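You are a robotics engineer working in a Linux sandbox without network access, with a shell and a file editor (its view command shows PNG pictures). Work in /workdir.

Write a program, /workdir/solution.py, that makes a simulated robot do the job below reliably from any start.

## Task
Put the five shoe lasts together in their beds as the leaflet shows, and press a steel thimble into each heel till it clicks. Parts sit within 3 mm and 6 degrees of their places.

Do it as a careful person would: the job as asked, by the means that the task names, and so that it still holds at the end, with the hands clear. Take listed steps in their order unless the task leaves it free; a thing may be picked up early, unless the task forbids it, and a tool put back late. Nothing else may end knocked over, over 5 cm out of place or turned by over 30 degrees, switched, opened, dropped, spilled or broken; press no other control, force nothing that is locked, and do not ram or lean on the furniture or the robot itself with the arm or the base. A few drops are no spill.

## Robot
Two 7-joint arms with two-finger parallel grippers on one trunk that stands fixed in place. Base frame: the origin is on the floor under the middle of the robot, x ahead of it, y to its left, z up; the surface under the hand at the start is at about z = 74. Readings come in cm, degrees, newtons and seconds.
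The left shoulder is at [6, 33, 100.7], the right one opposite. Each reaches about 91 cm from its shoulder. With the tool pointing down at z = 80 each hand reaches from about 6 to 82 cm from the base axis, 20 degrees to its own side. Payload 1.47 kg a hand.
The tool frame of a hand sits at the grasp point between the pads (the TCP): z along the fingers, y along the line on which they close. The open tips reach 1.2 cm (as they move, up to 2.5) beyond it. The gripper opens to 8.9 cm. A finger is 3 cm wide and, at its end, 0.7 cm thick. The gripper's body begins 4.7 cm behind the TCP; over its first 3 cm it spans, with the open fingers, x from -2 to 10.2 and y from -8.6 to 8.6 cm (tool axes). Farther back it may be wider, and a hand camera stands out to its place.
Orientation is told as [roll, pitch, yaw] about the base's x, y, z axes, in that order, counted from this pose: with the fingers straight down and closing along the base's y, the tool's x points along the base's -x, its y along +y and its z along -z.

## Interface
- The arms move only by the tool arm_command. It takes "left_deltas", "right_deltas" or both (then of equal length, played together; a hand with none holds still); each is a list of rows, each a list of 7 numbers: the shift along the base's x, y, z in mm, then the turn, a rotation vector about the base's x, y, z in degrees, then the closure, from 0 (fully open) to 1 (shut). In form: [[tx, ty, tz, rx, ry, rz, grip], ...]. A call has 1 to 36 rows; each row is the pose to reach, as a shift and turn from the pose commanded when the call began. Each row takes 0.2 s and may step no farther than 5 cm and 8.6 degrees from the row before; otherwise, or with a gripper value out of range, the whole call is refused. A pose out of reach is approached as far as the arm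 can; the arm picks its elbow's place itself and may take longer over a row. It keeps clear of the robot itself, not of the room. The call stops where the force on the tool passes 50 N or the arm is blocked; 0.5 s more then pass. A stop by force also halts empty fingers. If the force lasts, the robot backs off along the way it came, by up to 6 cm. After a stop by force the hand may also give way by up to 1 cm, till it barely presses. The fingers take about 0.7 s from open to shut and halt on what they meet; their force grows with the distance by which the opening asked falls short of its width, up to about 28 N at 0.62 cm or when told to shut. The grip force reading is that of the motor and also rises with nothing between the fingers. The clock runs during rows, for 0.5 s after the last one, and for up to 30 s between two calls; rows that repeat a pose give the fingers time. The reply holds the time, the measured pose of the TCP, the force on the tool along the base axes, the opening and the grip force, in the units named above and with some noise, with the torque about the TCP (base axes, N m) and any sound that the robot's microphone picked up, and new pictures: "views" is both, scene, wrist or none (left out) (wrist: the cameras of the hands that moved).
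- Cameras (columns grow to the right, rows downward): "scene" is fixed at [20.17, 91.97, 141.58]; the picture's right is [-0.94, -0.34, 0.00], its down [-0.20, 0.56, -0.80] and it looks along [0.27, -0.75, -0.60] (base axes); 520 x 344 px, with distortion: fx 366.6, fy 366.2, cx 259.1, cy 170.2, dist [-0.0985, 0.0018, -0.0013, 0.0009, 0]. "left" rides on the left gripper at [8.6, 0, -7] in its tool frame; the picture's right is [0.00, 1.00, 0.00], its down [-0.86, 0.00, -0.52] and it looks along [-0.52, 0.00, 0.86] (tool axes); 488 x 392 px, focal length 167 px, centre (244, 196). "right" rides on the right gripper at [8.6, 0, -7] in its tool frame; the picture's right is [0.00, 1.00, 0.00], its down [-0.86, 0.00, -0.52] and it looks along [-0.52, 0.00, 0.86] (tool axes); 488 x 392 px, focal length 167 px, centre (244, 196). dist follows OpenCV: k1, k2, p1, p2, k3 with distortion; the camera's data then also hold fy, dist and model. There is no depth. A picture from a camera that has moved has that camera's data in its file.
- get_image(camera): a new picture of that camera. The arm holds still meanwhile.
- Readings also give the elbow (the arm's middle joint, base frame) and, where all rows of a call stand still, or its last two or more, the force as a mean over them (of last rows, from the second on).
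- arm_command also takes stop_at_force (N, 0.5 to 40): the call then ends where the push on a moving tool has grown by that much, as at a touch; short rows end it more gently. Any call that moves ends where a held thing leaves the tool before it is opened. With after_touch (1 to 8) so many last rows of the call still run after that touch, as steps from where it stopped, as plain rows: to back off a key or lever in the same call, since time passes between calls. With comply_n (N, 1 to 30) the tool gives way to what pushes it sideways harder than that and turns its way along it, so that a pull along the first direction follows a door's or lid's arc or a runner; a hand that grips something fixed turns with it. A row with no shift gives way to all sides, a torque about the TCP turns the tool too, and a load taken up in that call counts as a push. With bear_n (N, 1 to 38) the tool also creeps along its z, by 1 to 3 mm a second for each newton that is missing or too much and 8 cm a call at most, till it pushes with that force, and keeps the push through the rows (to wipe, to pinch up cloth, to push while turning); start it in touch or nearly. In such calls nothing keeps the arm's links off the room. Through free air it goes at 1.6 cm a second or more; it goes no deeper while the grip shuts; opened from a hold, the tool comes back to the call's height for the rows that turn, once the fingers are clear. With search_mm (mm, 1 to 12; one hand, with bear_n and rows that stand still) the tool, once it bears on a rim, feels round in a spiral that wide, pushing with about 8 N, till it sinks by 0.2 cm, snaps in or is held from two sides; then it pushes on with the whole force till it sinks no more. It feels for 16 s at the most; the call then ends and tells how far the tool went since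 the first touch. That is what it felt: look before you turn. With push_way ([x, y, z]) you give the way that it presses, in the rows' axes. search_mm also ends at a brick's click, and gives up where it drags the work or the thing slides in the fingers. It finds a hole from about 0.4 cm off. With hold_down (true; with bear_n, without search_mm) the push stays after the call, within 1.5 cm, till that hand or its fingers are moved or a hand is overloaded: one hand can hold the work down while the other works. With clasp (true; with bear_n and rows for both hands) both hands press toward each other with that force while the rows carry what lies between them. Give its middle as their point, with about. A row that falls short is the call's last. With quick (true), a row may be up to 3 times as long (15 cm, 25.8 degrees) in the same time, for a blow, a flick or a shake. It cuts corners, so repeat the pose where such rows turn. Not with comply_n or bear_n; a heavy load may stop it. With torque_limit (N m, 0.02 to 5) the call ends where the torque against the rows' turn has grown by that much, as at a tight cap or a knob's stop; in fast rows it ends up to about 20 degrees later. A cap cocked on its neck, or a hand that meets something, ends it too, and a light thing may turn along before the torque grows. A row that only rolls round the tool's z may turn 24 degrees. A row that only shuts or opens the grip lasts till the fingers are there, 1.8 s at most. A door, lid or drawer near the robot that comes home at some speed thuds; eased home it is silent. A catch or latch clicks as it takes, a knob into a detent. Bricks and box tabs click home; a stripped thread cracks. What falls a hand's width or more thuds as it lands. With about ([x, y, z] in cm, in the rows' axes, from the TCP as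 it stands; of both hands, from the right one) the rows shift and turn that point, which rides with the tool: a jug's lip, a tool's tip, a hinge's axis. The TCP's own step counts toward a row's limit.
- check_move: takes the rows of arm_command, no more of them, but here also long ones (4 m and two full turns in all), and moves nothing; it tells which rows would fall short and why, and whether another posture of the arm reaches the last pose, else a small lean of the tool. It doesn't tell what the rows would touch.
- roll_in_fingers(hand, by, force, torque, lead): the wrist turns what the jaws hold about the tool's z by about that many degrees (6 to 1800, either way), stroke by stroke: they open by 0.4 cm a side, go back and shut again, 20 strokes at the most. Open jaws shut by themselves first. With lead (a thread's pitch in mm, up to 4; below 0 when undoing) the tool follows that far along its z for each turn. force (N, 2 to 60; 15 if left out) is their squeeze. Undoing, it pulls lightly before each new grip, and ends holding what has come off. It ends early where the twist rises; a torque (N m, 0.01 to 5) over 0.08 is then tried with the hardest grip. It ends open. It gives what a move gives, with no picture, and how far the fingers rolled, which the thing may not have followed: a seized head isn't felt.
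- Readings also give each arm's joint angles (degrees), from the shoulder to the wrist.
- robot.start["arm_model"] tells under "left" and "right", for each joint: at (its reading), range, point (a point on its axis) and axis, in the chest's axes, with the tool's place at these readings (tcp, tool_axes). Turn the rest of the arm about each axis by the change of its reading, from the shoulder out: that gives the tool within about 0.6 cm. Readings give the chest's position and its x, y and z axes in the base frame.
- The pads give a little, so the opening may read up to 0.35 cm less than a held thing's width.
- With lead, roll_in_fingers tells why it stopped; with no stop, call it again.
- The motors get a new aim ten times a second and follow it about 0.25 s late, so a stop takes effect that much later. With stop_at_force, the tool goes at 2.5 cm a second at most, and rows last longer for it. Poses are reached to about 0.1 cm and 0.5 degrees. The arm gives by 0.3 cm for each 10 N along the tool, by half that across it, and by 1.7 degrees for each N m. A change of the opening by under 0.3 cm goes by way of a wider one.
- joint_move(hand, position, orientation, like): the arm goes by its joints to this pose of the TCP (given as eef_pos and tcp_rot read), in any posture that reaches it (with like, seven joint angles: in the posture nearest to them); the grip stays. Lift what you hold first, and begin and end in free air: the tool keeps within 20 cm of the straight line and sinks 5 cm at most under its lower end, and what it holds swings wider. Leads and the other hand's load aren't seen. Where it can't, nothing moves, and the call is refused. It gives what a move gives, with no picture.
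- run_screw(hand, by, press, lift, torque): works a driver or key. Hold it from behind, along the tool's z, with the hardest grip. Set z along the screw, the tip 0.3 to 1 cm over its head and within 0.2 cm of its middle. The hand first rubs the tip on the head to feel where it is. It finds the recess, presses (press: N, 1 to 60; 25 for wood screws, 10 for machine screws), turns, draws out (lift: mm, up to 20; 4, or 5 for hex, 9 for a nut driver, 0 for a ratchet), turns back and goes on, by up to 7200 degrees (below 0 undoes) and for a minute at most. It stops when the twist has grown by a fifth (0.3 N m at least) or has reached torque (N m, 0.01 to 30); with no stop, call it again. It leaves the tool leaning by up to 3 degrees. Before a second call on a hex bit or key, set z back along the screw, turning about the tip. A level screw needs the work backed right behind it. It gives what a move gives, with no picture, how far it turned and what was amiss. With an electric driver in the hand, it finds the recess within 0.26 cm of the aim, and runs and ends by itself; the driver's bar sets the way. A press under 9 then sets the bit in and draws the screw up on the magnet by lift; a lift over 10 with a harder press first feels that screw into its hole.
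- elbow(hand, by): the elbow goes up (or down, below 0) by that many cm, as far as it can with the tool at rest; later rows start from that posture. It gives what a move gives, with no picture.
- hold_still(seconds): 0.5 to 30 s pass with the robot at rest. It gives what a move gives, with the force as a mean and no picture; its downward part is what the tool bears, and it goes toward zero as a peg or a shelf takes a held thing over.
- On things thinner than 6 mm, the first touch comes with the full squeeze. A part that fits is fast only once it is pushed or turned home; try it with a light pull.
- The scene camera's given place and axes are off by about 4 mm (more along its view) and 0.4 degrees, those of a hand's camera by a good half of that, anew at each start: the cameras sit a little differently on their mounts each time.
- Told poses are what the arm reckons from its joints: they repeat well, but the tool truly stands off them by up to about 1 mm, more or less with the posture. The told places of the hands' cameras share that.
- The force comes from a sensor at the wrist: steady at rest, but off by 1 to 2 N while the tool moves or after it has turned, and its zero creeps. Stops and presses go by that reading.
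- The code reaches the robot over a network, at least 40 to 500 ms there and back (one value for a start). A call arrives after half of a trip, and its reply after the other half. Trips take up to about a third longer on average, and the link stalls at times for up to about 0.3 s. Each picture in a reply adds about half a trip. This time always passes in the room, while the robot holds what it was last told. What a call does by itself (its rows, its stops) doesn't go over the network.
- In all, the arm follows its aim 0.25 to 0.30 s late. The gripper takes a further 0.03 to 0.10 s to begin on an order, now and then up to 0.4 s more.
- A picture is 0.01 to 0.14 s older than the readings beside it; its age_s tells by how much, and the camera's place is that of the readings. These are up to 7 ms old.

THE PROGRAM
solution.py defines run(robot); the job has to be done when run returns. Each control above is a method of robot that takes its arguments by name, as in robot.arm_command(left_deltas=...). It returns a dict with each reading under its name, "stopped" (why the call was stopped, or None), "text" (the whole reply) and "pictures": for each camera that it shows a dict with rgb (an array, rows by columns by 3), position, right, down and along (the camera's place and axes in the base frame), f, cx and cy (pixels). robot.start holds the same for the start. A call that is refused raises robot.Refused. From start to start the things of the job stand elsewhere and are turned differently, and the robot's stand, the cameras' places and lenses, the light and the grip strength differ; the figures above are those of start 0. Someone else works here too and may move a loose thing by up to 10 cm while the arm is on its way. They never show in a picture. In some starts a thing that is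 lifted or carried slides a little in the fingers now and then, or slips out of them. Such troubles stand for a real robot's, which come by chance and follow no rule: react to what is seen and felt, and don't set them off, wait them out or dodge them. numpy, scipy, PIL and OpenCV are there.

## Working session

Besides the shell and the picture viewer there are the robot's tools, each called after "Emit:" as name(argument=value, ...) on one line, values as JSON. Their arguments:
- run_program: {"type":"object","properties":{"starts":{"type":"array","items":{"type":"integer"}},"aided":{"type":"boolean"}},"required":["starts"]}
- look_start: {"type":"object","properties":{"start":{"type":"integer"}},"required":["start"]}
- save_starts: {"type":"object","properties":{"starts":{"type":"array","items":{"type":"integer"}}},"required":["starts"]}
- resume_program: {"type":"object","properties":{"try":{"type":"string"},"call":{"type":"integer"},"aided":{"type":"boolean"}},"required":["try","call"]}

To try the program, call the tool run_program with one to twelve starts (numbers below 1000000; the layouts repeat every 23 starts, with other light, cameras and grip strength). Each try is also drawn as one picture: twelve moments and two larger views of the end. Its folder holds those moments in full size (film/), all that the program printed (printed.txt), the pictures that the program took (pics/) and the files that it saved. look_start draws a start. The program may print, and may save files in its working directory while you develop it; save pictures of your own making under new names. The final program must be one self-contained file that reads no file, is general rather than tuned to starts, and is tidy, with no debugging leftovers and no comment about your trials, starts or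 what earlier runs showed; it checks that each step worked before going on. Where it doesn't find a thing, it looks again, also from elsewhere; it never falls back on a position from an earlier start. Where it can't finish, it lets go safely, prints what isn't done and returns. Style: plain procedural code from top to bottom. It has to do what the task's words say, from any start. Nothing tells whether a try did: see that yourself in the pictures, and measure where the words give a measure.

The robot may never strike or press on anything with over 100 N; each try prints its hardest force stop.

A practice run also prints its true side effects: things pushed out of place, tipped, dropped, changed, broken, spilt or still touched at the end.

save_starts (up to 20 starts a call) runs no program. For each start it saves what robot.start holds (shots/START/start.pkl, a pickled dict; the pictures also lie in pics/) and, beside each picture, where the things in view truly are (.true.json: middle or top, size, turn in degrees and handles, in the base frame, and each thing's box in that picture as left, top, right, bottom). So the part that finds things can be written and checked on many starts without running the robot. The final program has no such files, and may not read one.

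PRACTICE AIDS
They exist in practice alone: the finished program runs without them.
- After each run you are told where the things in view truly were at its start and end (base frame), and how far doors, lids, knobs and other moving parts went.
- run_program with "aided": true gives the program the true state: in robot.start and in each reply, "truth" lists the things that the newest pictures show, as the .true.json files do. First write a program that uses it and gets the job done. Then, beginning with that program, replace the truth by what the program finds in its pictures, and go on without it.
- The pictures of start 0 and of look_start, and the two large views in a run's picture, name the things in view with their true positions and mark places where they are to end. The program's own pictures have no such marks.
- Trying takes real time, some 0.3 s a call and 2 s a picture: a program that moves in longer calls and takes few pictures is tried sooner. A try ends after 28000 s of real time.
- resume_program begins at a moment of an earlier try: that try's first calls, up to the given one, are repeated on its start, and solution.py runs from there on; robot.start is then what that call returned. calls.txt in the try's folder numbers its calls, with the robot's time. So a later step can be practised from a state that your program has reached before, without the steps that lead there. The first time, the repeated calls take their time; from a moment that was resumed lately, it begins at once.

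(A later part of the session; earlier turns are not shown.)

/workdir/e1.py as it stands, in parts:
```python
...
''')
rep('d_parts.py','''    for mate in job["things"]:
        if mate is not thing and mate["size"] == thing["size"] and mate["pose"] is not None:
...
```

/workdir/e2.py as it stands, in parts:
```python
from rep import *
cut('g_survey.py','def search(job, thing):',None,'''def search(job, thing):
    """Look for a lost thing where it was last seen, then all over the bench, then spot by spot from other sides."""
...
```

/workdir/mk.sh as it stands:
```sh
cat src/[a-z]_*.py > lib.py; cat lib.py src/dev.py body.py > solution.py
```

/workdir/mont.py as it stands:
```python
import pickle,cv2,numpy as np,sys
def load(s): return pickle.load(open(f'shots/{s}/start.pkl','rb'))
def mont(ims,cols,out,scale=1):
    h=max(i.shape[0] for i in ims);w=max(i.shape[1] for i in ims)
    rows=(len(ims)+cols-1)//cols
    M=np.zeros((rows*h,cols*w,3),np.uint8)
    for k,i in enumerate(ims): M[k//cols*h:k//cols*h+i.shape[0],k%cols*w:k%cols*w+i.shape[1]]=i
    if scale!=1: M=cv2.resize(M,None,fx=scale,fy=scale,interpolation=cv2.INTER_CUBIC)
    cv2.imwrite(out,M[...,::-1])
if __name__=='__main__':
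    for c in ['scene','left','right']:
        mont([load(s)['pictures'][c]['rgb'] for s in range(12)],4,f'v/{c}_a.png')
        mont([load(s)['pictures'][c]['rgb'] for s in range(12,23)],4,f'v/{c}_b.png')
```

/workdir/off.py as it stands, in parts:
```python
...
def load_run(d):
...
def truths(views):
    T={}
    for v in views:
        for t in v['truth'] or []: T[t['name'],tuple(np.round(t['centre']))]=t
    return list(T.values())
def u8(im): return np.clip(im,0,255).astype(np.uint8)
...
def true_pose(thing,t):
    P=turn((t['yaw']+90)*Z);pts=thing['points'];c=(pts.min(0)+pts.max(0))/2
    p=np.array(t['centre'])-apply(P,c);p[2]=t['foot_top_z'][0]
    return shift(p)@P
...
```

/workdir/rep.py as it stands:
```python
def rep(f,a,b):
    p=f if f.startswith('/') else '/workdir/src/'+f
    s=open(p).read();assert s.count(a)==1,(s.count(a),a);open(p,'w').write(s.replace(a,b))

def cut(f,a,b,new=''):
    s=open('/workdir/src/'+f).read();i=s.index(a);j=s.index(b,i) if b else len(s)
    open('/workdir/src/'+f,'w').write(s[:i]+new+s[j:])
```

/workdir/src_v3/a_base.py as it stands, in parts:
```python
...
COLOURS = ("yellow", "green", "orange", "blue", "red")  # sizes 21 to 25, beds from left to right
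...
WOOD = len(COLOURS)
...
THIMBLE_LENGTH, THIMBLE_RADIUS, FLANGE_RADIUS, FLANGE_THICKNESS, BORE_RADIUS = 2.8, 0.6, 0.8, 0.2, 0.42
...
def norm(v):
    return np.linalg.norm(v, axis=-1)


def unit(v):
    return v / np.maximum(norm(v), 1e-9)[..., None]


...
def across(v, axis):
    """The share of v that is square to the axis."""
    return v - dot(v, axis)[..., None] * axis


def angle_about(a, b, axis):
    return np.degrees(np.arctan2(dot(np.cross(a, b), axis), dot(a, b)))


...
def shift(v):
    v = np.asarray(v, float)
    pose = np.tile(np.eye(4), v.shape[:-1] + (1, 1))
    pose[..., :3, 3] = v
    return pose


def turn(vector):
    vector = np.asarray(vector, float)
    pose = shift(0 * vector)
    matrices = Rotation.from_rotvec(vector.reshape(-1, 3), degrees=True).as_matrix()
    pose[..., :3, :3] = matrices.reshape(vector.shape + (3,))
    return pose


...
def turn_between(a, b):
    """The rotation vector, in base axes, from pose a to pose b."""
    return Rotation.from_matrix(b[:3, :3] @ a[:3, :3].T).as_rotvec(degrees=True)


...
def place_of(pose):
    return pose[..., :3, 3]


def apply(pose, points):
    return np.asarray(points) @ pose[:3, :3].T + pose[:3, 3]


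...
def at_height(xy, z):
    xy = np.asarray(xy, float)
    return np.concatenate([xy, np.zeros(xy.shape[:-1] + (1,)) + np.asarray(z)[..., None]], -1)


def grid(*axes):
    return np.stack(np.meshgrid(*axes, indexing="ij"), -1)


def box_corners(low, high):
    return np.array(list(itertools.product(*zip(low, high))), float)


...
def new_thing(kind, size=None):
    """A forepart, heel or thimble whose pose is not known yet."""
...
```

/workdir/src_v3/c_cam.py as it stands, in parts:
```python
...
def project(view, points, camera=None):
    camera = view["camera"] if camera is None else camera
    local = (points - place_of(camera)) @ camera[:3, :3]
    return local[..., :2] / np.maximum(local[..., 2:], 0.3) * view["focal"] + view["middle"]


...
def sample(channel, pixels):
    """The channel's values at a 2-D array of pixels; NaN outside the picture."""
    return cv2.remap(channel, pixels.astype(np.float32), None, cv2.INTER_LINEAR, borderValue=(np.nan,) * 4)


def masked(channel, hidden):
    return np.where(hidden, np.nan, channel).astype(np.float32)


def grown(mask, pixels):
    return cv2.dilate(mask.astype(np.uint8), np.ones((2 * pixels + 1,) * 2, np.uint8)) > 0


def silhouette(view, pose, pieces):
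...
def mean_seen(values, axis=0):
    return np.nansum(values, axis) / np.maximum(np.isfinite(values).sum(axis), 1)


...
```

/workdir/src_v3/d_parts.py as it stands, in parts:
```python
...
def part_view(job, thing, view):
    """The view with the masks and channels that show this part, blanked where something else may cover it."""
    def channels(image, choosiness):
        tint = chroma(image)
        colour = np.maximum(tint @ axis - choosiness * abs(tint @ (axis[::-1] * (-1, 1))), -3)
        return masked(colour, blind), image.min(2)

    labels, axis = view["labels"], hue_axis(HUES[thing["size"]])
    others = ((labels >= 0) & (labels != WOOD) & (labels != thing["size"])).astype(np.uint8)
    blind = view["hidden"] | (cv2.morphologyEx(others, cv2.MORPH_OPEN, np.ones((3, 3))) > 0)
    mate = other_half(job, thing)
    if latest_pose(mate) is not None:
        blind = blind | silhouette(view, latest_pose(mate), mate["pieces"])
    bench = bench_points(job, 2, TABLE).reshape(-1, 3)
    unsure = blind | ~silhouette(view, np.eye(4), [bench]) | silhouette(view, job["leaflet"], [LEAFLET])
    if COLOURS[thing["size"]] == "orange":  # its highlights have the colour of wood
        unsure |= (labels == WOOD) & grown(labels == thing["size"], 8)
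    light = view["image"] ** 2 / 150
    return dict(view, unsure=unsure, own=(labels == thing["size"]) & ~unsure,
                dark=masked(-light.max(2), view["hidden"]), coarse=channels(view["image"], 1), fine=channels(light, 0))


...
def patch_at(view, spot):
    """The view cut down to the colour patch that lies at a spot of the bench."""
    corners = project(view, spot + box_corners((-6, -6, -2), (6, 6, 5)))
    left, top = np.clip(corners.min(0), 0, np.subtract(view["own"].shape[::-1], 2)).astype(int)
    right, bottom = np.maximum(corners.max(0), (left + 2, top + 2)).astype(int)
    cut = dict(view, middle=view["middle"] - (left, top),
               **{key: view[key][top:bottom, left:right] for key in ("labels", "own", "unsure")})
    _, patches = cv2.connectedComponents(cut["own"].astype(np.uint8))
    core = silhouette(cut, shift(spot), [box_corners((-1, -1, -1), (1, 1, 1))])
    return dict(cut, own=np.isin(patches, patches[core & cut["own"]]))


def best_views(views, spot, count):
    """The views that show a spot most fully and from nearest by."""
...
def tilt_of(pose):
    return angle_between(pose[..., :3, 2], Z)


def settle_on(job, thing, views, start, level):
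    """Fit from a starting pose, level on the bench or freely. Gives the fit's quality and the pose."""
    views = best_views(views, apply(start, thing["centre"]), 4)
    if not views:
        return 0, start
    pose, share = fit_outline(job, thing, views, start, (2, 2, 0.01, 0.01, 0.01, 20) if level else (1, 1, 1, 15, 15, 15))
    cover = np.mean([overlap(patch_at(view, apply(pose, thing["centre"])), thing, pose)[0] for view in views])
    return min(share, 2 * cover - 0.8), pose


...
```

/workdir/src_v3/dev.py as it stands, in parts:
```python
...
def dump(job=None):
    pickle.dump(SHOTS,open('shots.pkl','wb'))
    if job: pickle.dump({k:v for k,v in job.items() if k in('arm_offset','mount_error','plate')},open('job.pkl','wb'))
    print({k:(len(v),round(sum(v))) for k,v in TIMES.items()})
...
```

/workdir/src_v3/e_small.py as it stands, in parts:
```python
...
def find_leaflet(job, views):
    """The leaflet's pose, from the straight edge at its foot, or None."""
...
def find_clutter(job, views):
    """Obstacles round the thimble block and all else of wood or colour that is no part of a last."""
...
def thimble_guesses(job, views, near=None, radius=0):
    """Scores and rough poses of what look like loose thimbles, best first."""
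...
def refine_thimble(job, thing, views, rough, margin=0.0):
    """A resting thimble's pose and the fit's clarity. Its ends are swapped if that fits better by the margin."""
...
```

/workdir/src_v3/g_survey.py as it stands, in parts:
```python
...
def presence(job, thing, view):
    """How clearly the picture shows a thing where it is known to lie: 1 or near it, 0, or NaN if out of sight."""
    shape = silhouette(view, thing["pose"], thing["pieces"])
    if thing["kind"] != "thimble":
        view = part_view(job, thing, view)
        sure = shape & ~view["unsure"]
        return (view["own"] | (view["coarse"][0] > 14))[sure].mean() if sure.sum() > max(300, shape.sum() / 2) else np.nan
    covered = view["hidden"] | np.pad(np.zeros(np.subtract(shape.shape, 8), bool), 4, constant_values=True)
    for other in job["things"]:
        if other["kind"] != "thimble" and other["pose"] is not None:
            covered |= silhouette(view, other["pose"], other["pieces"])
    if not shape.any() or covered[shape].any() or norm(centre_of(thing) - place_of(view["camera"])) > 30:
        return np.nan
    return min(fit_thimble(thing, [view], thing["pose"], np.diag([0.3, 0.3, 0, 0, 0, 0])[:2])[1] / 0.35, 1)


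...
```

```bash
cd /workdir && python - <<'E'
from rep import *
rep('d_parts.py','''    if COLOURS[thing["size"]] == "orange":  # its highlights have the colour of wood
        unsure |= (labels == WOOD) & grown(labels == thing["size"], 8)
    light = view["image"] ** 2 / 150
    return dict(view, unsure=unsure, own=(labels == thing["size"]) & ~unsure,
                dark=masked(-light.max(2), view["hidden"]), coarse=channels(view["image"], 1), fine=channels(light, 0))
''','''    light, coarse, own = view["image"] ** 2 / 150, channels(view["image"], 1), (labels == thing["size"]) & ~unsure
    glare = grown(own, 12) & ~own & (coarse[0] > 14)
    return dict(view, unsure=unsure | glare, own=own, glare=glare, coarse=coarse, fine=channels(light, 0),
                dark=masked(-light.max(2), view["hidden"]))
''')
rep('d_parts.py','''for key in ("labels", "own", "unsure")})
    _, patches = cv2.connectedComponents(cut["own"].astype(np.uint8))
    core = silhouette(cut, shift(spot), [box_corners((-1, -1, -1), (1, 1, 1))])
    return dict(cut, own=np.isin(patches, patches[core & cut["own"]]))''','''for key in ("labels", "own", "glare", "unsure")})
    _, patches = cv2.connectedComponents((cut["own"] | cut["glare"]).astype(np.uint8))
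    core = silhouette(cut, shift(spot), [box_corners((-1, -1, -1), (1, 1, 1))])
    return dict(cut, own=cut["own"] & np.isin(patches, patches[core]))''')
rep('d_parts.py','''    return min(share, 2 * cover - 0.8), pose''','''    return np.clip(2 * cover - 0.8, share - 0.25, share), pose''')
rep('g_survey.py','''        sure = shape & ~view["unsure"]
        return (view["own"] | (view["coarse"][0] > 14))[sure].mean() if''','''        sure = shape & (view["glare"] | ~view["unsure"])
        return (view["own"] | (view["coarse"][0] > 14))[sure].mean() if''')
E
grep -n "thimble" runs/023_start5/printed.txt | grep -v "^.*thimble 0.[012]" | cut -c1-170 | sed -n 1,90p
```

```text
1:thimble 0.71 0.6 [0.6  0.49] [83.39 15.14 75.5 ] [0. 0. 1.]
2:thimble 0.85 0.73 [0.73 0.57] [46.93 20.28 75.5 ] [0. 0. 1.]
3:thimble 0.82 0.71 [0.71 0.56] [46.83  0.56 75.5 ] [0. 0. 1.]
4:thimble 0.76 0.67 [0.67 0.56] [62.97 33.65 75.5 ] [0. 0. 1.]
5:thimble 0.46 0.54 [0.49 0.54] [56.65 14.68 74.72] [ 0.97 -0.24  0.08]
208:plan thimble {'cost': 0.0, 'hand': 'left', 'opening': 4.8, 'width': 1.6, 'square': 'True', 'direct': 'True'} [ 0.  0. -1.] [-0.71 -0.71  0.  ]
209:check thimble 0.69 [ 0.01 -0.02  0.  ]
210:   [306] shot 104 hover thimble est-true [-0.02  0.03  0.  ] yaw 0.0/-97 tilt 0.0/0 [63.0, 33.6, 75.4]
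213:   [311] shot 106 held thimble est-true [-0.06  0.07  0.  ] yaw 0.0/-97 tilt 0.1/1 [63.0, 33.6, 77.9]
215:   [314] shot 107 held thimble est-true [-0.08  0.09 -0.03] yaw -150.3/113 tilt 0.1/1 [63.8, 22.7, 85.7]
218:   [316] shot 108 held thimble est-true [-0.02  0.06 -0.01] yaw -150.3/113 tilt 0.1/1 [63.8, 22.7, 82.9]
220:   [319] shot 109 held thimble est-true [-0.05  0.08 -0.02] yaw -150.3/113 tilt 0.1/1 [63.8, 22.7, 81.1]
224:plan thimble {'cost': 0.0, 'hand': 'left', 'opening': 4.8, 'width': 1.6, 'square': 'True', 'direct': 'True'} [ 0.  0. -1.] [ 0.87 -0.5   0.  ]
225:check thimble 0.69 [ 0.05 -0.01  0.  ]
226:   [329] shot 110 hover thimble est-true [-0.02  0.07  0.  ] yaw 0.0/87 tilt 0.0/0 [47.0, 20.2, 75.4]
229:   [334] shot 112 held thimble est-true [-0.08  0.02 -0.03] yaw 0.1/87 tilt 0.1/2 [47.0, 20.2, 78.0]
231:   [337] shot 113 held thimble est-true [0.01 0.08 0.01] yaw -121.6/-35 tilt 0.1/2 [63.9, 15.3, 85.7]
234:   [339] shot 114 held thimble est-true [-0.    0.1   0.02] yaw -122.1/-35 tilt 0.1/2 [63.8, 15.4, 82.8]
236:   [343] shot 115 held thimble est-true [-0.04  0.03 -0.04] yaw -122.1/-35 tilt 0.1/2 [63.9, 15.4, 81.1]
240:plan thimble {'cost': 9.91, 'hand': 'left', 'opening': 4.8, 'width': 1.6, 'square': 'True', 'direct': 'True'} [ 0.33 -0.09 -0.94] [ 0.91 -0.24  0.34]
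241:check thimble 0.75 [-0.05  0.06  0.  ]
242:   [353] shot 116 hover thimble est-true [-0.06  0.09  0.  ] yaw 0.0/146 tilt 0.0/0 [83.4, 15.1, 75.4]
245:   [358] shot 118 held thimble est-true [-0.02  0.05 -0.05] yaw 0.0/146 tilt 0.1/1 [83.4, 15.1, 77.9]
247:   [362] shot 119 held thimble est-true [-0.03  0.02 -0.07] yaw 105.2/-109 tilt 0.2/1 [63.7, 6.1, 85.8]
250:   [364] shot 120 held thimble est-true [-0.04  0.03 -0.08] yaw 105.2/-109 tilt 0.4/1 [63.7, 8.1, 82.9]
252:   [367] shot 121 held thimble est-true [-0.05  0.05 -0.07] yaw 105.2/-109 tilt 0.1/1 [63.7, 8.1, 81.1]
256:plan thimble {'cost': 80.18, 'hand': 'right', 'opening': 4.6, 'width': 1.4, 'square': 'False', 'direct': 'False'} [ 0.71 -0.02 -0.71] [ 0.71 -0.02  0.71]
258:check thimble 0.55 [ 0.06 -0.18  0.  ]
259:   [379] shot 122 hover thimble est-true [-0.01 -0.16  0.01] yaw -17.1/168 tilt 85.4/85 [56.6, 14.6, 74.7]
262:   [384] shot 124 held thimble est-true [0.11 0.09 0.02] yaw -17.5/177 tilt 85.5/86 [56.7, 14.4, 77.1]
266:   [390] shot 125 held thimble est-true [-0.09  0.22 -0.01] yaw 88.2/-76 tilt 85.2/86 [52.2, -12.4, 82.2]
269:thimble 0.36 0.49 [0.49 0.46] [ 52.06 -12.08  74.72] [-0.28  0.96  0.08]
270:plan thimble {'cost': 0.0, 'hand': 'left', 'opening': 4.8, 'width': 1.6, 'square': 'True', 'direct': 'True'} [ 0.  0. -1.] [-0.97 -0.26  0.  ]
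271:check thimble 0.73 [-0.02 -0.02  0.  ]
272:   [406] shot 129 hover thimble est-true [0.   0.04 0.  ] yaw 0.0/-18 tilt 0.0/0 [46.8, 0.5, 75.4]
275:   [411] shot 131 held thimble est-true [0.   0.08 0.03] yaw 0.1/-18 tilt 0.1/2 [46.8, 0.5, 77.9]
277:   [414] shot 132 held thimble est-true [ 0.05 -0.03 -0.01] yaw -0.4/-18 tilt 0.1/2 [63.6, 0.7, 85.7]
280:   [416] shot 133 held thimble est-true [-0.03  0.03  0.03] yaw -0.9/-31 tilt 0.3/2 [63.7, 0.6, 82.8]
282:   [420] shot 134 held thimble est-true [-0.04  0.01  0.03] yaw -0.4/-30 tilt 0.4/1 [63.7, 0.7, 81.0]
286:plan thimble {'cost': 33.41, 'hand': 'left', 'opening': 4.8, 'width': 1.6, 'square': 'True', 'direct': 'True'} [ 0.2  -0.68 -0.71] [ 0.2  -0.68  0.71]
288:check thimble 0.53 [-0.11 -0.03  0.  ]
289:   [430] shot 135 hover thimble est-true [-0.01  0.12  0.01] yaw 101.3/-76 tilt 85.4/85 [52.1, -12.3, 74.7]
292:   [435] shot 137 held thimble est-true [-0.07 -0.01  0.03] yaw 101.8/-75 tilt 85.4/85 [52.2, -12.3, 77.2]
295:   [439] shot 138 held thimble est-true [-0.14  0.1  -0.01] yaw 29.9/-135 tilt 0.0/3 [56.2, 33.9, 82.5]
297:check thimble 0.73 [ 0.15 -0.06  0.  ]
298:   [444] shot 139 staged thimble est-true [0.01 0.04 0.  ] yaw 30.0/-135 tilt 0.0/0 [56.2, 33.9, 75.4]
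299:plan thimble {'cost': 1.39, 'hand': 'left', 'opening': 4.8, 'width': 1.6, 'square': 'True', 'direct': 'True'} [-0.12 -0.12 -0.98] [ 0.7   0.7  -0.17]
300:check thimble 0.67 [-0.01  0.02  0.  ]
301:   [447] shot 140 hover thimble est-true [-0.    0.07  0.  ] yaw 30.0/-135 tilt 0.0/0 [56.2, 33.9, 75.4]
304:   [452] shot 142 held thimble est-true [-0.02  0.04  0.03] yaw 30.1/-135 tilt 0.1/2 [56.3, 33.9, 77.9]
306:LOST thimble [64.65 -2.27 88.74]
312:thimble 0.3 0.38 [0.35 0.38] [ 73.56 -10.51  76.42] [-1.   -0.    0.08]
346:thimble 0.36 0.46 [0.46 0.43] [ 74.68 -11.56  74.72] [-1.    0.03  0.08]
347:plan thimble {'cost': 136.29, 'hand': 'right', 'opening': 2.6, 'width': 1.4, 'square': 'False', 'direct': 'False'} [ 0.41  0.54 -0.73] [ 0.9  -0.11  0.42]
349:check thimble 0.4 [-0.59  0.1   0.  ]
350:   [541] shot 180 hover thimble est-true [ 10.49 -12.07  -4.99] yaw 179.0/-30 tilt 85.4/0 [63.7, 0.6, 79.7]
351:plan thimble {'cost': 137.06, 'hand': 'right', 'opening': 2.6, 'width': 1.4, 'square': 'False', 'direct': 'False'} [ 0.4   0.55 -0.73] [-0.9   0.1  -0.42]
353:check thimble 0.41 [-3.08  0.75  0.  ]
354:   [544] shot 181 hover thimble est-true [ 10.19 -11.56  -4.99] yaw -9.1/-30 tilt 85.4/0 [63.7, 0.6, 79.7]
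355:plan thimble {'cost': 151.82, 'hand': 'right', 'opening': 2.6, 'width': 1.4, 'square': 'False', 'direct': 'False'} [ 0.48  0.48 -0.73] [ 0.88 -0.22  0.42]
357:check thimble 0.49 [ 0.3 -0.   1.7]
358:   [547] shot 182 hover thimble est-true [ 10.5  -11.47  -3.29] yaw -5.2/-30 tilt 85.4/0 [63.7, 0.6, 79.7]
359:plan thimble {'cost': 108.07, 'hand': 'right', 'opening': 2.8, 'width': 1.6, 'square': 'False', 'direct': 'False'} [ 0.38  0.35 -0.86] [ 0.92 -0.22  0.31]
361:check thimble 0.52 [0.19 0.09 0.  ]
362:   [550] shot 183 hover thimble est-true [ 10.7  -11.28  -3.29] yaw -0.8/-30 tilt 85.4/0 [63.7, 0.6, 79.7]
402:thimble 0.32 0.44 [0.39 0.44] [58.68  8.44 76.42] [-0.04 -1.    0.08]
410:thimble 0.33 0.41 [0.4  0.41] [58.66 22.28 76.42] [-0.13 -0.99  0.08]
411:thimble 0.41 0.51 [0.33 0.51] [50.25 15.84 74.72] [-0.12 -0.99  0.08]
412:plan thimble {'cost': 132.39, 'hand': 'left', 'opening': 2.6, 'width': 1.4, 'square': 'False', 'direct': 'False'} [ 0.52  0.44 -0.73] [ 0.15 -0.89 -0.42]
414:check thimble 0.33 [ 0.28 -2.31  0.  ]
431:thimble 0.37 0.42 [0.42 0.39] [58.7  22.38 76.42] [-0.06  0.99  0.08]
432:plan thimble {'cost': 77.46, 'hand': 'left', 'opening': 2.8, 'width': 1.6, 'square': 'False', 'direct': 'False'} [ 0.22 -0.33 -0.92] [-0.01 -0.94  0.33]
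434:check thimble 0.36 [0.34 0.72 0.  ]
435:   [763] shot 272 hover thimble est-true [-4.67  0.3  -3.29] yaw 90.1/124 tilt 85.4/0 [63.8, 22.7, 79.7]
436:plan thimble {'cost': 100.11, 'hand': 'left', 'opening': 2.8, 'width': 1.6, 'square': 'False', 'direct': 'False'} [ 0.35 -0.5  -0.79] [ 0.2   0.87 -0.46]
438:check thimble 0.48 [0.26 0.73 0.  ]
439:   [766] shot 273 hover thimble est-true [-4.39  1.03 -3.29] yaw 89.4/124 tilt 85.4/0 [63.8, 22.7, 79.7]
440:plan thimble {'cost': 79.91, 'hand': 'left', 'opening': 4.8, 'width': 1.6, 'square': 'False', 'direct': 'False'} [ 0.07 -0.16 -0.98] [ 0.39 -0.9   0.17]
442:check thimble 0.4 [ 0.35 -0.55  0.  ]
443:   [769] shot 274 hover thimble est-true [-4.04  0.48 -3.29] yaw 89.8/124 tilt 85.4/0 [63.8, 22.7, 79.7]
444:plan thimble {'cost': 127.45, 'hand': 'left', 'opening': 2.8, 'width': 1.6, 'square': 'False', 'direct': 'False'} [ 0.28 -0.71 -0.65] [ 0.29  0.71 -0.65]
446:check thimble 0.46 [-0.17  3.47  0.  ]
447:   [773] shot 275 hover thimble est-true [-3.78  1.22 -3.29] yaw -71.8/124 tilt 85.4/0 [63.8, 22.7, 79.7]
448:plan thimble {'cost': 151.03, 'hand': 'left', 'opening': 2.6, 'width': 1.4, 'square': 'False', 'direct': 'False'} [ 0.56 -0.65 -0.52] [ 0.2   0.72 -0.67]
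450:check thimble 0.35 [-0.4   0.06  0.  ]
451:   [776] shot 276 hover thimble est-true [-4.21  1.27 -3.29] yaw -73.3/124 tilt 85.4/0 [63.8, 22.7, 79.7]
472:thimble 0.32 0.45 [0.41 0.45] [58.59  8.5  76.42] [-0.12 -0.99  0.08]
473:thimble 0.46 0.53 [0.32 0.53] [50.24 15.87 74.72] [-0.11 -0.99  0.08]
486:plan thimble {'cost': 132.39, 'hand': 'left', 'opening': 2.6, 'width': 1.4, 'square': 'False', 'direct': 'False'} [ 0.51  0.44 -0.73] [ 0.16 -0.89 -0.42]
488:check thimble 0.34 [ 0.18 -2.27  0.  ]
```

```bash
cd /workdir && cat > t21.py <<'E'
from off import *
import sys
D=[]
for d in sys.argv[2:]:
    try: job,V=load_run(d)
    except Exception as e: print(d,e);continue
    k=next((v['n'] for v in V if v['tag'] not in('sweep','cal')),len(V))
    job['leaflet']=find_leaflet(job,V[2:k]) if k>12 else None
    if job['leaflet'] is None: job['leaflet']=job['plate']@shift((20,0,-1.2))
    groups=[list(range(2,k))] if k>12 else []
    i=k
    while i<len(V)-2:
        tr=V[i:i+3]
        if all(norm(turn_between(tr[0]['tool'],v['tool']))<2 and v['hand']==tr[0]['hand'] for v in tr) and abs(norm(place_of(tr[0]['tool'])-place_of(tr[2]['tool']))-14)<.5:
            groups.append([i,i+1,i+2]);i+=3
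        else: i+=1
    state={};thim=[];done=0
    for g in groups:
        for v in V[done:g[-1]+1]:
            for t in v['truth'] or []: state[t['name'].replace(' last','')]=t
        done=g[-1]
        for th in job['things']:
            if th['name'] in state: th['pose']=true_pose(th,state[th['name']])
        S=[V[i] for i in g]
        if len(g)>3: job['clutter']=find_clutter(job,S)
        T=[t for t in truths(S) if 'steel' in t['name']]
        spot=None if len(g)>3 else apply(S[1]['tool'],(1,0,(place_of(S[1]['tool'])[2]-76)/-S[1]['tool'][2,2]))
        G=thimble_guesses(job,S,spot,20)
        hit=set()
        for s,p in G:
            c=apply(p,[0,0,1.4]);dd=[norm(c-t['centre']) for t in T]+[9];j=int(np.argmin(dd))
            real=T[j] if dd[j]<1.5 else None
            if real: hit.add(j)
            if s>0.4 or real: D.append(dict(run=d,g=g,score=s,pose=p,real=real,parts={th['name']:th['pose'] for th in job['things']}))
        for j,t in enumerate(T):
            if j not in hit and t['centre'][2]<78 and (spot is None or abs(t['centre']-spot).max()<10): print('MISSED',d,g[0],t['centre'],t['tilt'],spot)
    print(d,len(groups),len(D),flush=True)
pickle.dump(D,open(sys.argv[1],'wb'))
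E
(OMP_NUM_THREADS=1 python t21.py D1.pkl 023_start5 023_start16 013_start0 013_start5 007_start0 007_start5 007_start16 > o1.txt 2>&1 &  sleep 3; OMP_NUM_THREADS=1 python t21.py D2.pkl 023_start21 023_start11 023_start19 023_start20 021_start5 022_start5 019_start0 020_start0 > o2.txt 2>&1; wait); cat o1.txt o2.txt
```

```text
023_start5 39 162
023_start16 7 193
013_start0 1 204
013_start5 5 260
007_start0 0 260
007_start5 0 260
007_start16 0 260
MISSED 023_start21 2 [57.9, 16.7, 75.4] 0 None
MISSED 023_start21 178 [57.9, 16.7, 75.4] 0 [62.1  15.81 76.25]
MISSED 023_start21 251 [57.9, 16.7, 75.4] 0 [50.33 15.57 76.  ]
MISSED 023_start21 273 [57.9, 16.7, 75.4] 0 [62.19 15.9  76.  ]
MISSED 023_start21 283 [57.9, 16.7, 75.4] 0 [50.32 15.76 75.99]
MISSED 023_start21 305 [57.9, 16.7, 75.4] 0 [62.15 15.9  76.  ]
MISSED 023_start21 316 [57.9, 16.7, 75.4] 0 [50.55 15.43 76.  ]
MISSED 023_start21 338 [57.9, 16.7, 75.4] 0 [62.17 15.96 75.99]
MISSED 023_start21 348 [57.9, 16.7, 75.4] 0 [50.4  15.8  75.99]
MISSED 023_start21 373 [57.9, 16.7, 75.4] 0 [62.08 15.87 76.25]
MISSED 023_start21 386 [57.9, 16.7, 75.4] 0 [59.53 23.29 76.  ]
MISSED 023_start21 419 [57.9, 16.7, 75.4] 0 [50.56 15.8  76.  ]
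MISSED 023_start21 451 [57.9, 16.7, 75.4] 0 [50.23 15.75 76.  ]
MISSED 023_start21 470 [57.9, 16.7, 75.4] 0 [67.27 15.27 76.23]
MISSED 023_start21 476 [57.9, 16.7, 75.4] 0 [67.32 15.34 76.24]
023_start21 58 262
023_start11 21 371
023_start19 7 414
023_start20 21 526
021_start5 [Errno 2] No such file or directory: 'runs/021_start5/job.pkl'
022_start5 [Errno 2] No such file or directory: 'runs/022_start5/job.pkl'
019_start0 17 609
020_start0 [Errno 2] No such file or directory: 'runs/020_start0/job.pkl'
```

```bash
cd /workdir && cat > t22.py <<'E'
from off import *
D=pickle.load(open('D1.pkl','rb'))+pickle.load(open('D2.pkl','rb'))
th=new_thing('thimble');cur=None;out=[]
def crop(v,c,half=48):
    p=project(v,c).round().astype(int);l,t=max(p[0]-half,0),max(p[1]-half,0)
    w={k:v[k] for k in('camera','focal','hand','gap')};w['middle']=v['middle']-(l,t)
    for k in('image','labels','hidden'): w[k]=v[k][t:p[1]+half,l:p[0]+half].copy()
    return w
for e in D:
    if e['run']!=cur: cur=e['run'];job,V=load_run(cur)
    S=[V[i] for i in e['g']];c=apply(e['pose'],th['centre'])
    B=best_views(S,c,4)
    if not B: continue
    e['fit'],e['clarity']=refine_thimble(job,th,B,e['pose']);e['views']=[crop(v,c) for v in B];e['plate']=job['plate'];out.append(e)
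pickle.dump(out,open('D.pkl','wb'))
E
time python t22.py; cat > t23.py <<'E'
from off import *
D=pickle.load(open('D.pkl','rb'));th=new_thing('thimble')
def tile(e):
    v=e['views'][0];c=apply(e['fit'],th['centre']);P=turn(angle_about(X,e['fit'][:3,2]*(1,1,0),Z)*Z)
    pts=apply(shift(c)@P,at_height(grid(np.linspace(3,-3,150),np.linspace(2.5,-2.5,125)),0))
    im=u8(np.nan_to_num(sample(v['image'],project(v,pts)))*1.3).copy();cv2.putText(im,'%.2f %.2f'%(e['score'],e['clarity']),(2,12),0,.45,(255,0,0),1);return im
L=[e for e in D if tilt_of(e['pose'])>45]
R=[e for e in L if e['real']];F=sorted([e for e in L if not e['real']],key=lambda e:-e['score']*e['clarity'])
print(len(R),len(F),len([e for e in D if tilt_of(e['pose'])<45 and not e['real']]))
mont([tile(e) for e in (R*2)[:24]+F[:48]],12,'v/a.png')
print(sorted((round(e['score']*e['clarity'],2),e['real'] is not None) for e in D if tilt_of(e['pose'])<45))
E
python t23.py
```

```text
27 685 18
[(np.float64(0.08), False), (np.float64(0.09), False), (np.float64(0.09), True), (np.float64(0.1), False), (np.float64(0.1), False), (np.float64(0.1), False), (np.float64(0.1), False), (np.float64(0.1), False), (np.float64(0.12), False), (np.float64(0.12), False), (np.float64(0.12), False), (np.float64(0.13), True), (np.float64(0.13), True), (np.float64(0.13), True), (np.float64(0.13), True), (np.float64(0.14), False), (np.float64(0.14), False), (np.float64(0.14), False), (np.float64(0.14), True), (np.float64(0.14), True), (np.float64(0.15), False), (np.float64(0.15), True), (np.float64(0.15), True), (np.float64(0.17), False), (np.float64(0.17), False), (np.float64(0.17), True), (np.float64(0.2), False), (np.float64(0.22), True), (np.float64(0.25), False), (np.float64(0.25), True), (np.float64(0.26), True), (np.float64(0.32), True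), (np.float64(0.32), True), (np.float64(0.34), True), (np.float64(0.36), True), (np.float64(0.37), True), (np.float64(0.38), True), (np.float64(0.38), True), (np.float64(0.4), True), (np.float64(0.45), True), (np.float64(0.5), True), (np.float64(0.52), True), (np.float64(0.54), True), (np.float64(0.55), True), (np.float64(0.55), True), (np.float64(0.55), True), (np.float64(0.55), True), (np.float64(0.56), True), (np.float64(0.56), True), (np.float64(0.56), True), (np.float64(0.57), True), (np.float64(0.57), True), (np.float64(0.58), True), (np.float64(0.58), True), (np.float64(0.58), True), (np.float64(0.59), True), (np.float64(0.59), True), (np.float64(0.59), True), (np.float64(0.59), True), (np.float64(0.59), True), (np.float64(0.6), True), (np.float64(0.6), True), (np.float64(0.61), True), (np.float64(0.61), True), (np.float64(0.61), True), (np.float64(0.62), True), (np.float64(0.63), True), (np.float64(0.63), True), (np.float64(0.63), True), (np.float64(0.64), True), (np.float64(0.65), True), (np.float64(0.65), True), (np.float64(0.65), True), (np.float64(0.65), True), (np.float64(0.66), True), (np.float64(0.66), True), (np.float64(0.66), True), (np.float64(0.67), True), (np.float64(0.67), True), (np.float64(0.67), True), (np.float64(0.67), True), (np.float64(0.67), True), (np.float64(0.67), True), (np.float64(0.67), True), (np.float64(0.67), True), (np.float64(0.68), True), (np.float64(0.68), True), (np.float64(0.68), True), (np.float64(0.68), True), (np.float64(0.68), True), (np.float64(0.69), True), (np.float64(0.69), True), (np.float64(0.69), True), (np.float64(0.69), True), (np.float64(0.69), True), (np.float64(0.69), True), (np.float64(0.7), True), (np.float64(0.7), True), (np.float64(0.71), True), (np.float64(0.71), True), (np.float64(0.71), True), (np.float64(0.71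), True), (np.float64(0.72), True), (np.float64(0.72), True), (np.float64(0.73), True), (np.float64(0.74), True), (np.float64(0.75), True), (np.float64(0.75), True), (np.float64(0.76), True), (np.float64(0.76), True), (np.float64(0.76), True), (np.float64(0.76), True), (np.float64(0.77), True), (np.float64(0.78), True), (np.float64(0.78), True), (np.float64(0.78), True), (np.float64(0.78), True), (np.float64(0.8), True), (np.float64(0.8), True), (np.float64(0.8), True), (np.float64(0.81), True), (np.float64(0.81), True), (np.float64(0.81), True), (np.float64(0.81), True), (np.float64(0.81), True), (np.float64(0.81), True), (np.float64(0.81), True), (np.float64(0.82), True), (np.float64(0.82), True), (np.float64(0.82), True), (np.float64(0.82), True), (np.float64(0.84), True), (np.float64(0.84), True), (np.float64(0.84), True), (np.float64(0.84), True), (np.float64(0.84), True), (np.float64(0.84), True), (np.float64(0.85), True), (np.float64(0.85), True), (np.float64(0.86), True), (np.float64(0.87), True), (np.float64(0.87), True), (np.float64(0.88), True), (np.float64(0.89), True), (np.float64(0.9), True), (np.float64(0.92), True), (np.float64(0.92), True), (np.float64(0.92), True), (np.float64(0.93), True), (np.float64(0.93), True), (np.float64(0.93), True), (np.float64(0.95), True), (np.float64(0.96), True), (np.float64(0.99), True), (np.float64(1.05), True), (np.float64(1.07), True), (np.float64(1.07), True)]
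real	2m56.946s
user	2m51.989s
sys	0m6.922s
```

View /workdir/v/a.png

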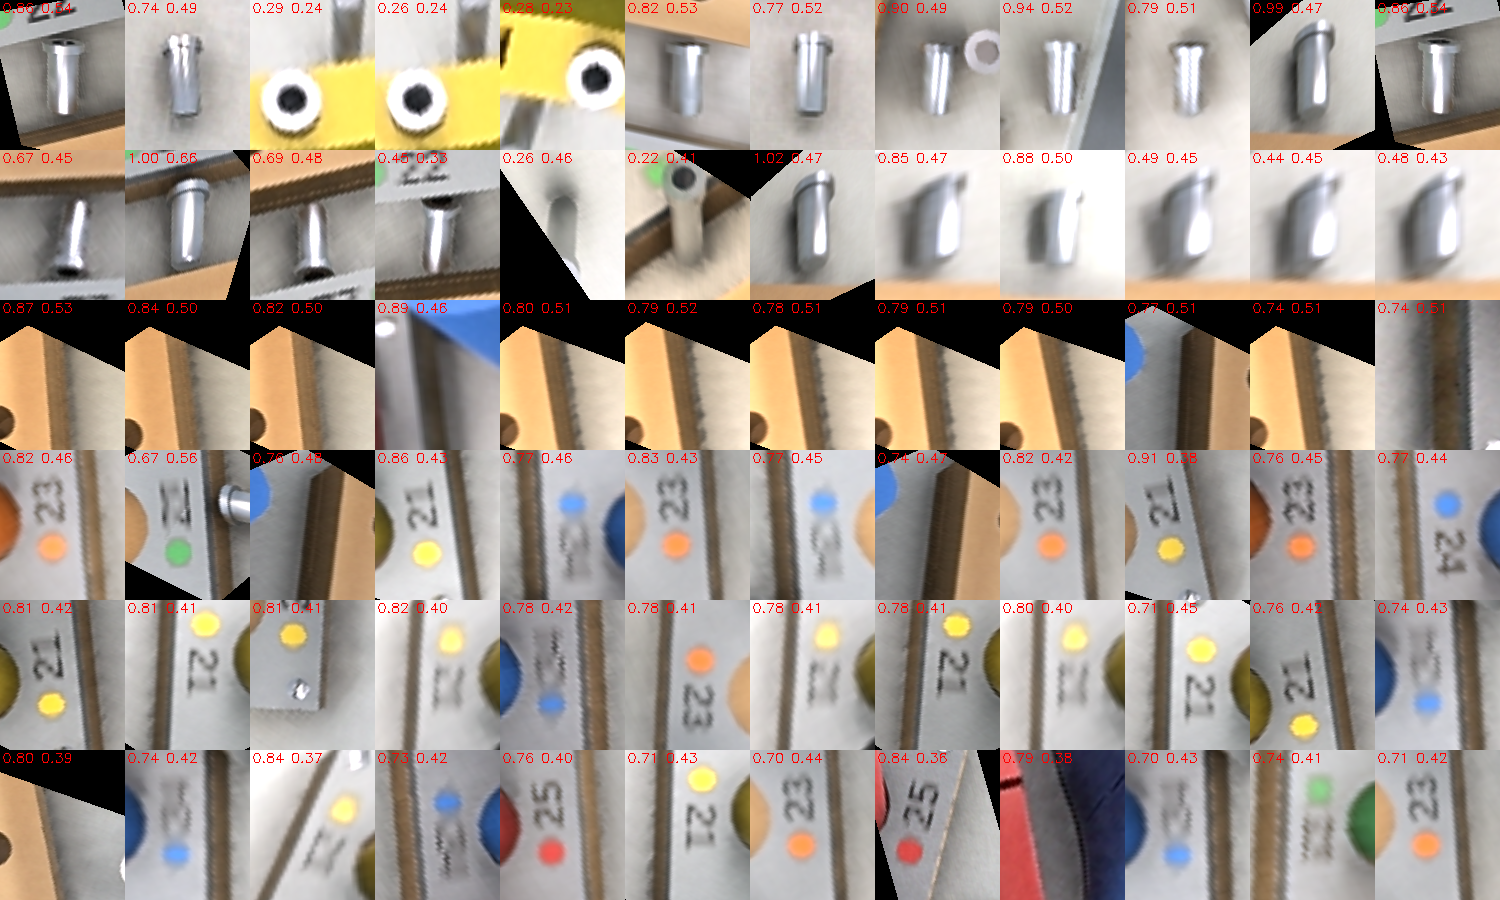

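```bash
cd /workdir && cat > t24.py <<'E'
from off import *
import warnings;warnings.simplefilter('ignore')
D=pickle.load(open('D.pkl','rb'));th=new_thing('thimble')
def gleam(view,pose):
    toward=unit(across(apply(np.linalg.inv(pose),place_of(view['camera'])),Z))
    along,aside=np.moveaxis(grid(np.linspace(0.3,2.3,11),np.linspace(-1.2,1.2,25)),-1,0)[...,None]
    pts=along*Z+THIMBLE_RADIUS*(aside*np.cross(Z,toward)+np.sqrt(np.maximum(1-aside**2,0))*toward)
    lev=sample(masked(np.log(view['image'][...,2]+20),view['hidden']),project(view,apply(pose,pts)))
    ridge=lev-np.maximum(np.minimum.accumulate(lev,1),np.minimum.accumulate(lev[:,::-1],1)[:,::-1])
    prof=np.median(lev,0)
    r2=prof-np.maximum(np.minimum.accumulate(prof),np.minimum.accumulate(prof[::-1])[::-1])
    return r2[4:-4].max(),np.percentile(ridge,25,axis=0)[4:-4].max()
L=[e for e in D if tilt_of(e['pose'])>45]
for e in L: e['gl']=np.array([gleam(v,e['fit']) for v in e['views']]);e['m']=mean_seen(e['gl'])
R=[e for e in L if e['real'] and e['real']['tilt']>45];F=[e for e in L if not e['real']]
for e in R: print(e['run'],len(e['g']),'%.2f %.2f'%(e['score'],e['clarity']),e['m'],e['gl'][:,1])
print()
key=lambda e:e['score']*e['clarity']*min(e['m'][1],.35)/.35
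F.sort(key=lambda e:-key(e))
print(np.array(sorted(map(key,R))));print(np.array([key(e) for e in F[:30]]))
def tile(e):
    v=e['views'][0];c=apply(e['fit'],th['centre']);P=turn(angle_about(X,e['fit'][:3,2]*(1,1,0),Z)*Z)
    pts=apply(shift(c)@P,at_height(grid(np.linspace(3,-3,150),np.linspace(2.5,-2.5,125)),0))
    im=u8(np.nan_to_num(sample(v['image'],project(v,pts)))*1.3).copy();cv2.putText(im,'%.2f %.2f %.2f'%(e['score'],e['clarity'],e['m'][1]),(2,12),0,.45,(255,0,0),1);return im
mont([tile(e) for e in F[:36]],12,'v/a.png')
E
python t24.py
```

```text
023_start5 22 0.86 0.54 [0.9 0.7] [0.95 0.6  0.75 0.51]
023_start5 3 0.74 0.49 [0.31 0.24] [0.3  0.18 0.22]
023_start5 3 0.29 0.24 [0.02 0.  ] [ 0. nan]
023_start5 3 0.26 0.24 [0.04 0.01] [0.01  nan]
023_start5 3 0.28 0.23 [0.19 0.01] [0.01  nan]
023_start16 22 0.82 0.53 [0.44 0.34] [0.3  0.42 0.27 0.35]
023_start16 3 0.77 0.52 [0.36 0.24] [0.35 0.17 0.21]
023_start16 3 0.90 0.49 [0.82 0.73] [0.78 0.67 0.74]
023_start16 3 0.94 0.52 [0.87 0.82] [0.87 0.83 0.76]
023_start16 3 0.79 0.51 [0.68 0.56] [0.59 0.73 0.35]
013_start0 22 0.99 0.47 [0.79 0.57] [0.45 0.57 0.66 0.6 ]
013_start5 22 0.86 0.54 [0.9  0.75] [0.96 0.64 0.75 0.62]
013_start5 3 0.67 0.45 [0.47 0.09] [0.   0.28 0.  ]
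013_start5 3 1.00 0.66 [1.03 0.89] [0.89]
013_start5 3 0.69 0.48 [1.01 0.7 ] [0.85 0.56]
013_start5 3 0.45 0.33 [1.01 0.91] [0.9  0.92  nan]
019_start0 22 1.02 0.47 [0.79 0.59] [0.46 0.68 0.63 0.59]
019_start0 3 0.85 0.47 [0.44 0.32] [0.29 0.13 0.52]
019_start0 3 0.88 0.50 [0.53 0.42] [0.56 0.39 0.31]
019_start0 3 0.49 0.45 [0.34 0.24] [0.14 0.11 0.48]
019_start0 3 0.44 0.45 [0.35 0.21] [0.09 0.12 0.43]
019_start0 3 0.48 0.43 [0.38 0.22] [0.16 0.08 0.4 ]
019_start0 3 0.48 0.47 [0.38 0.23] [0.08 0.13 0.49]
019_start0 3 0.45 0.45 [0.36 0.21] [0.09 0.13 0.42]
019_start0 3 0.90 0.49 [0.49 0.3 ] [0.2  0.16 0.53]

[0.   0.   0.   0.08 0.12 0.13 0.13 0.15 0.15 0.15 0.25 0.28 0.34 0.36 0.37 0.4  0.42 0.44 0.44 0.46 0.46 0.47 0.48 0.49 0.66]
[0.34 0.34 0.32 0.3  0.3  0.3  0.29 0.29 0.28 0.27 0.27 0.26 0.25 0.25 0.24 0.24 0.23 0.23 0.23 0.22 0.22 0.22 0.22 0.22 0.22 0.21 0.19 0.19 0.19 0.19]
```

View /workdir/v/a.png

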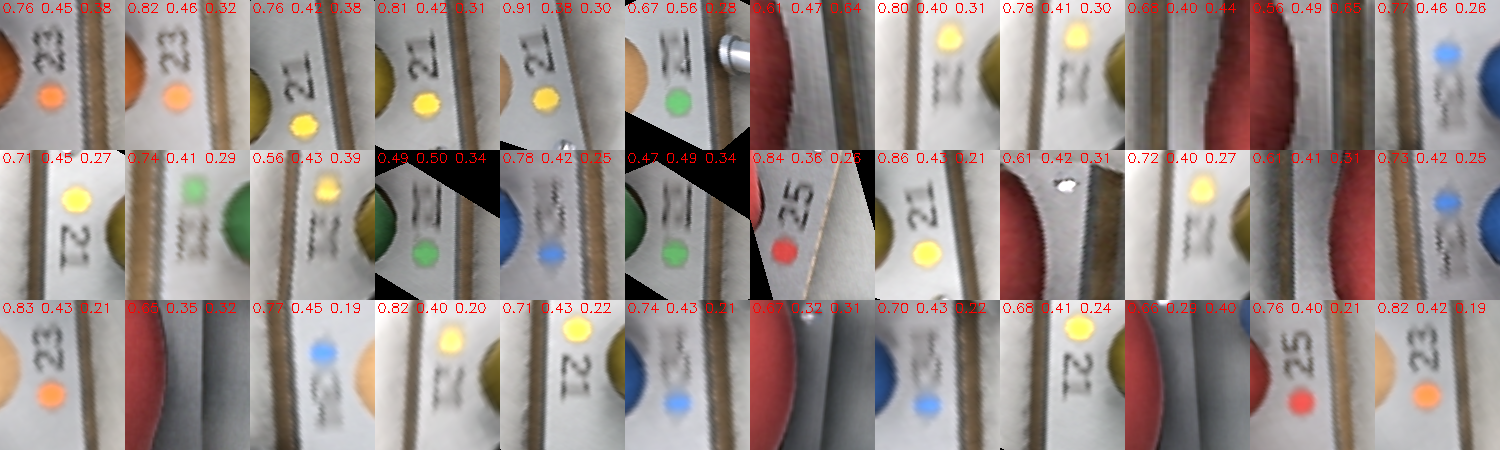

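```bash
cd /workdir && python - <<'E'
s=open('t24.py').read()
i=s.index('def gleam');j=s.index('L=[e for')
s=s[:i]+'''def gleam(view,pose):
    toward=unit(across(apply(np.linalg.inv(pose),place_of(view['camera'])),Z))
    along,aside=np.moveaxis(grid(np.linspace(0.3,2.3,11),np.linspace(-1.2,1.2,25)),-1,0)[...,None]
    pts=along*Z+THIMBLE_RADIUS*(aside*np.cross(Z,toward)+np.sqrt(np.maximum(1-aside**2,0))*toward)
    ch=masked(np.log(view['image'].min(2)+20),view['hidden'])
    lev=sample(ch,project(view,apply(pose,pts)))
    prof=np.median(lev,0)
    r2=prof-np.maximum(np.minimum.accumulate(prof),np.minimum.accumulate(prof[::-1])[::-1])
    shape=silhouette(view,pose,th['pieces']);k=int(np.sqrt(shape.sum())*.6)+2
    ring=grown(shape,k)&~grown(shape,2)
    if not ring.any(): return np.nan,np.nan
    return r2[4:-4].max(),prof[4:-4].max()-np.nanpercentile(ch[ring],80)
'''+s[j:]
s=s.replace("min(e['m'][1],.35)/.35","min(e['m'][1],e['m'][0],.25)/.25")
open('t24.py','w').write(s)
E
python t24.py
```

```text
023_start5 22 0.86 0.54 [0.87 0.5 ] [0.61 0.53 0.49 0.37]
023_start5 3 0.74 0.49 [ 0.25 -0.06] [ 0.08 -0.11 -0.15]
023_start5 3 0.29 0.24 [ 0.02 -0.04] [-0.04   nan]
023_start5 3 0.26 0.24 [ 0.04 -0.04] [-0.04   nan]
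023_start5 3 0.28 0.23 [0.21 0.03] [ 0.17 -0.1 ]
023_start16 22 0.82 0.53 [0.37 0.16] [0.09 0.15 0.07 0.31]
023_start16 3 0.77 0.52 [0.29 0.08] [ 0.28 -0.04  0.01]
023_start16 3 0.90 0.49 [0.68 0.3 ] [0.27 0.29 0.35]
023_start16 3 0.94 0.52 [0.75 0.4 ] [0.4  0.41 0.38]
023_start16 3 0.79 0.51 [0.55 0.24] [0.23 0.34 0.16]
013_start0 22 0.99 0.47 [0.73 0.45] [0.27 0.53 0.57 0.46]
013_start5 22 0.86 0.54 [0.86 0.48] [0.64 0.46 0.49 0.32]
013_start5 3 0.67 0.45 [0.47 0.45] [0.5  0.39 0.45]
013_start5 3 1.00 0.66 [0.99 0.74] [0.74]
013_start5 3 0.69 0.48 [0.98 0.34] [0.6  0.08]
013_start5 3 0.45 0.33 [0.96 0.49] [0.53 0.44  nan]
019_start0 22 1.02 0.47 [0.71 0.44] [0.25 0.51 0.53 0.47]
019_start0 3 0.85 0.47 [0.35 0.27] [0.34 0.09 0.39]
019_start0 3 0.88 0.50 [0.44 0.3 ] [0.39 0.35 0.18]
019_start0 3 0.49 0.45 [0.28 0.2 ] [0.13 0.08 0.39]
019_start0 3 0.44 0.45 [0.28 0.21] [0.13 0.12 0.38]
019_start0 3 0.48 0.43 [0.31 0.23] [0.24 0.09 0.35]
019_start0 3 0.48 0.47 [0.3  0.21] [0.17 0.11 0.36]
019_start0 3 0.45 0.45 [0.29 0.23] [0.21 0.08 0.39]
019_start0 3 0.90 0.49 [0.4  0.33] [0.4  0.14 0.45]

[-0.09 -0.01 -0.01  0.01  0.13  0.15  0.17  0.18  0.19  0.19  0.19  0.27  0.3   0.34  0.39  0.4   0.44  0.44  0.44  0.46  0.46  0.47  0.48  0.49  0.66]
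[0.27 0.24 0.23 0.22 0.21 0.17 0.16 0.16 0.16 0.15 0.15 0.14 0.14 0.13 0.13 0.13 0.13 0.13 0.12 0.12 0.11 0.11 0.11 0.1  0.1  0.1  0.1  0.1  0.09 0.09]
```

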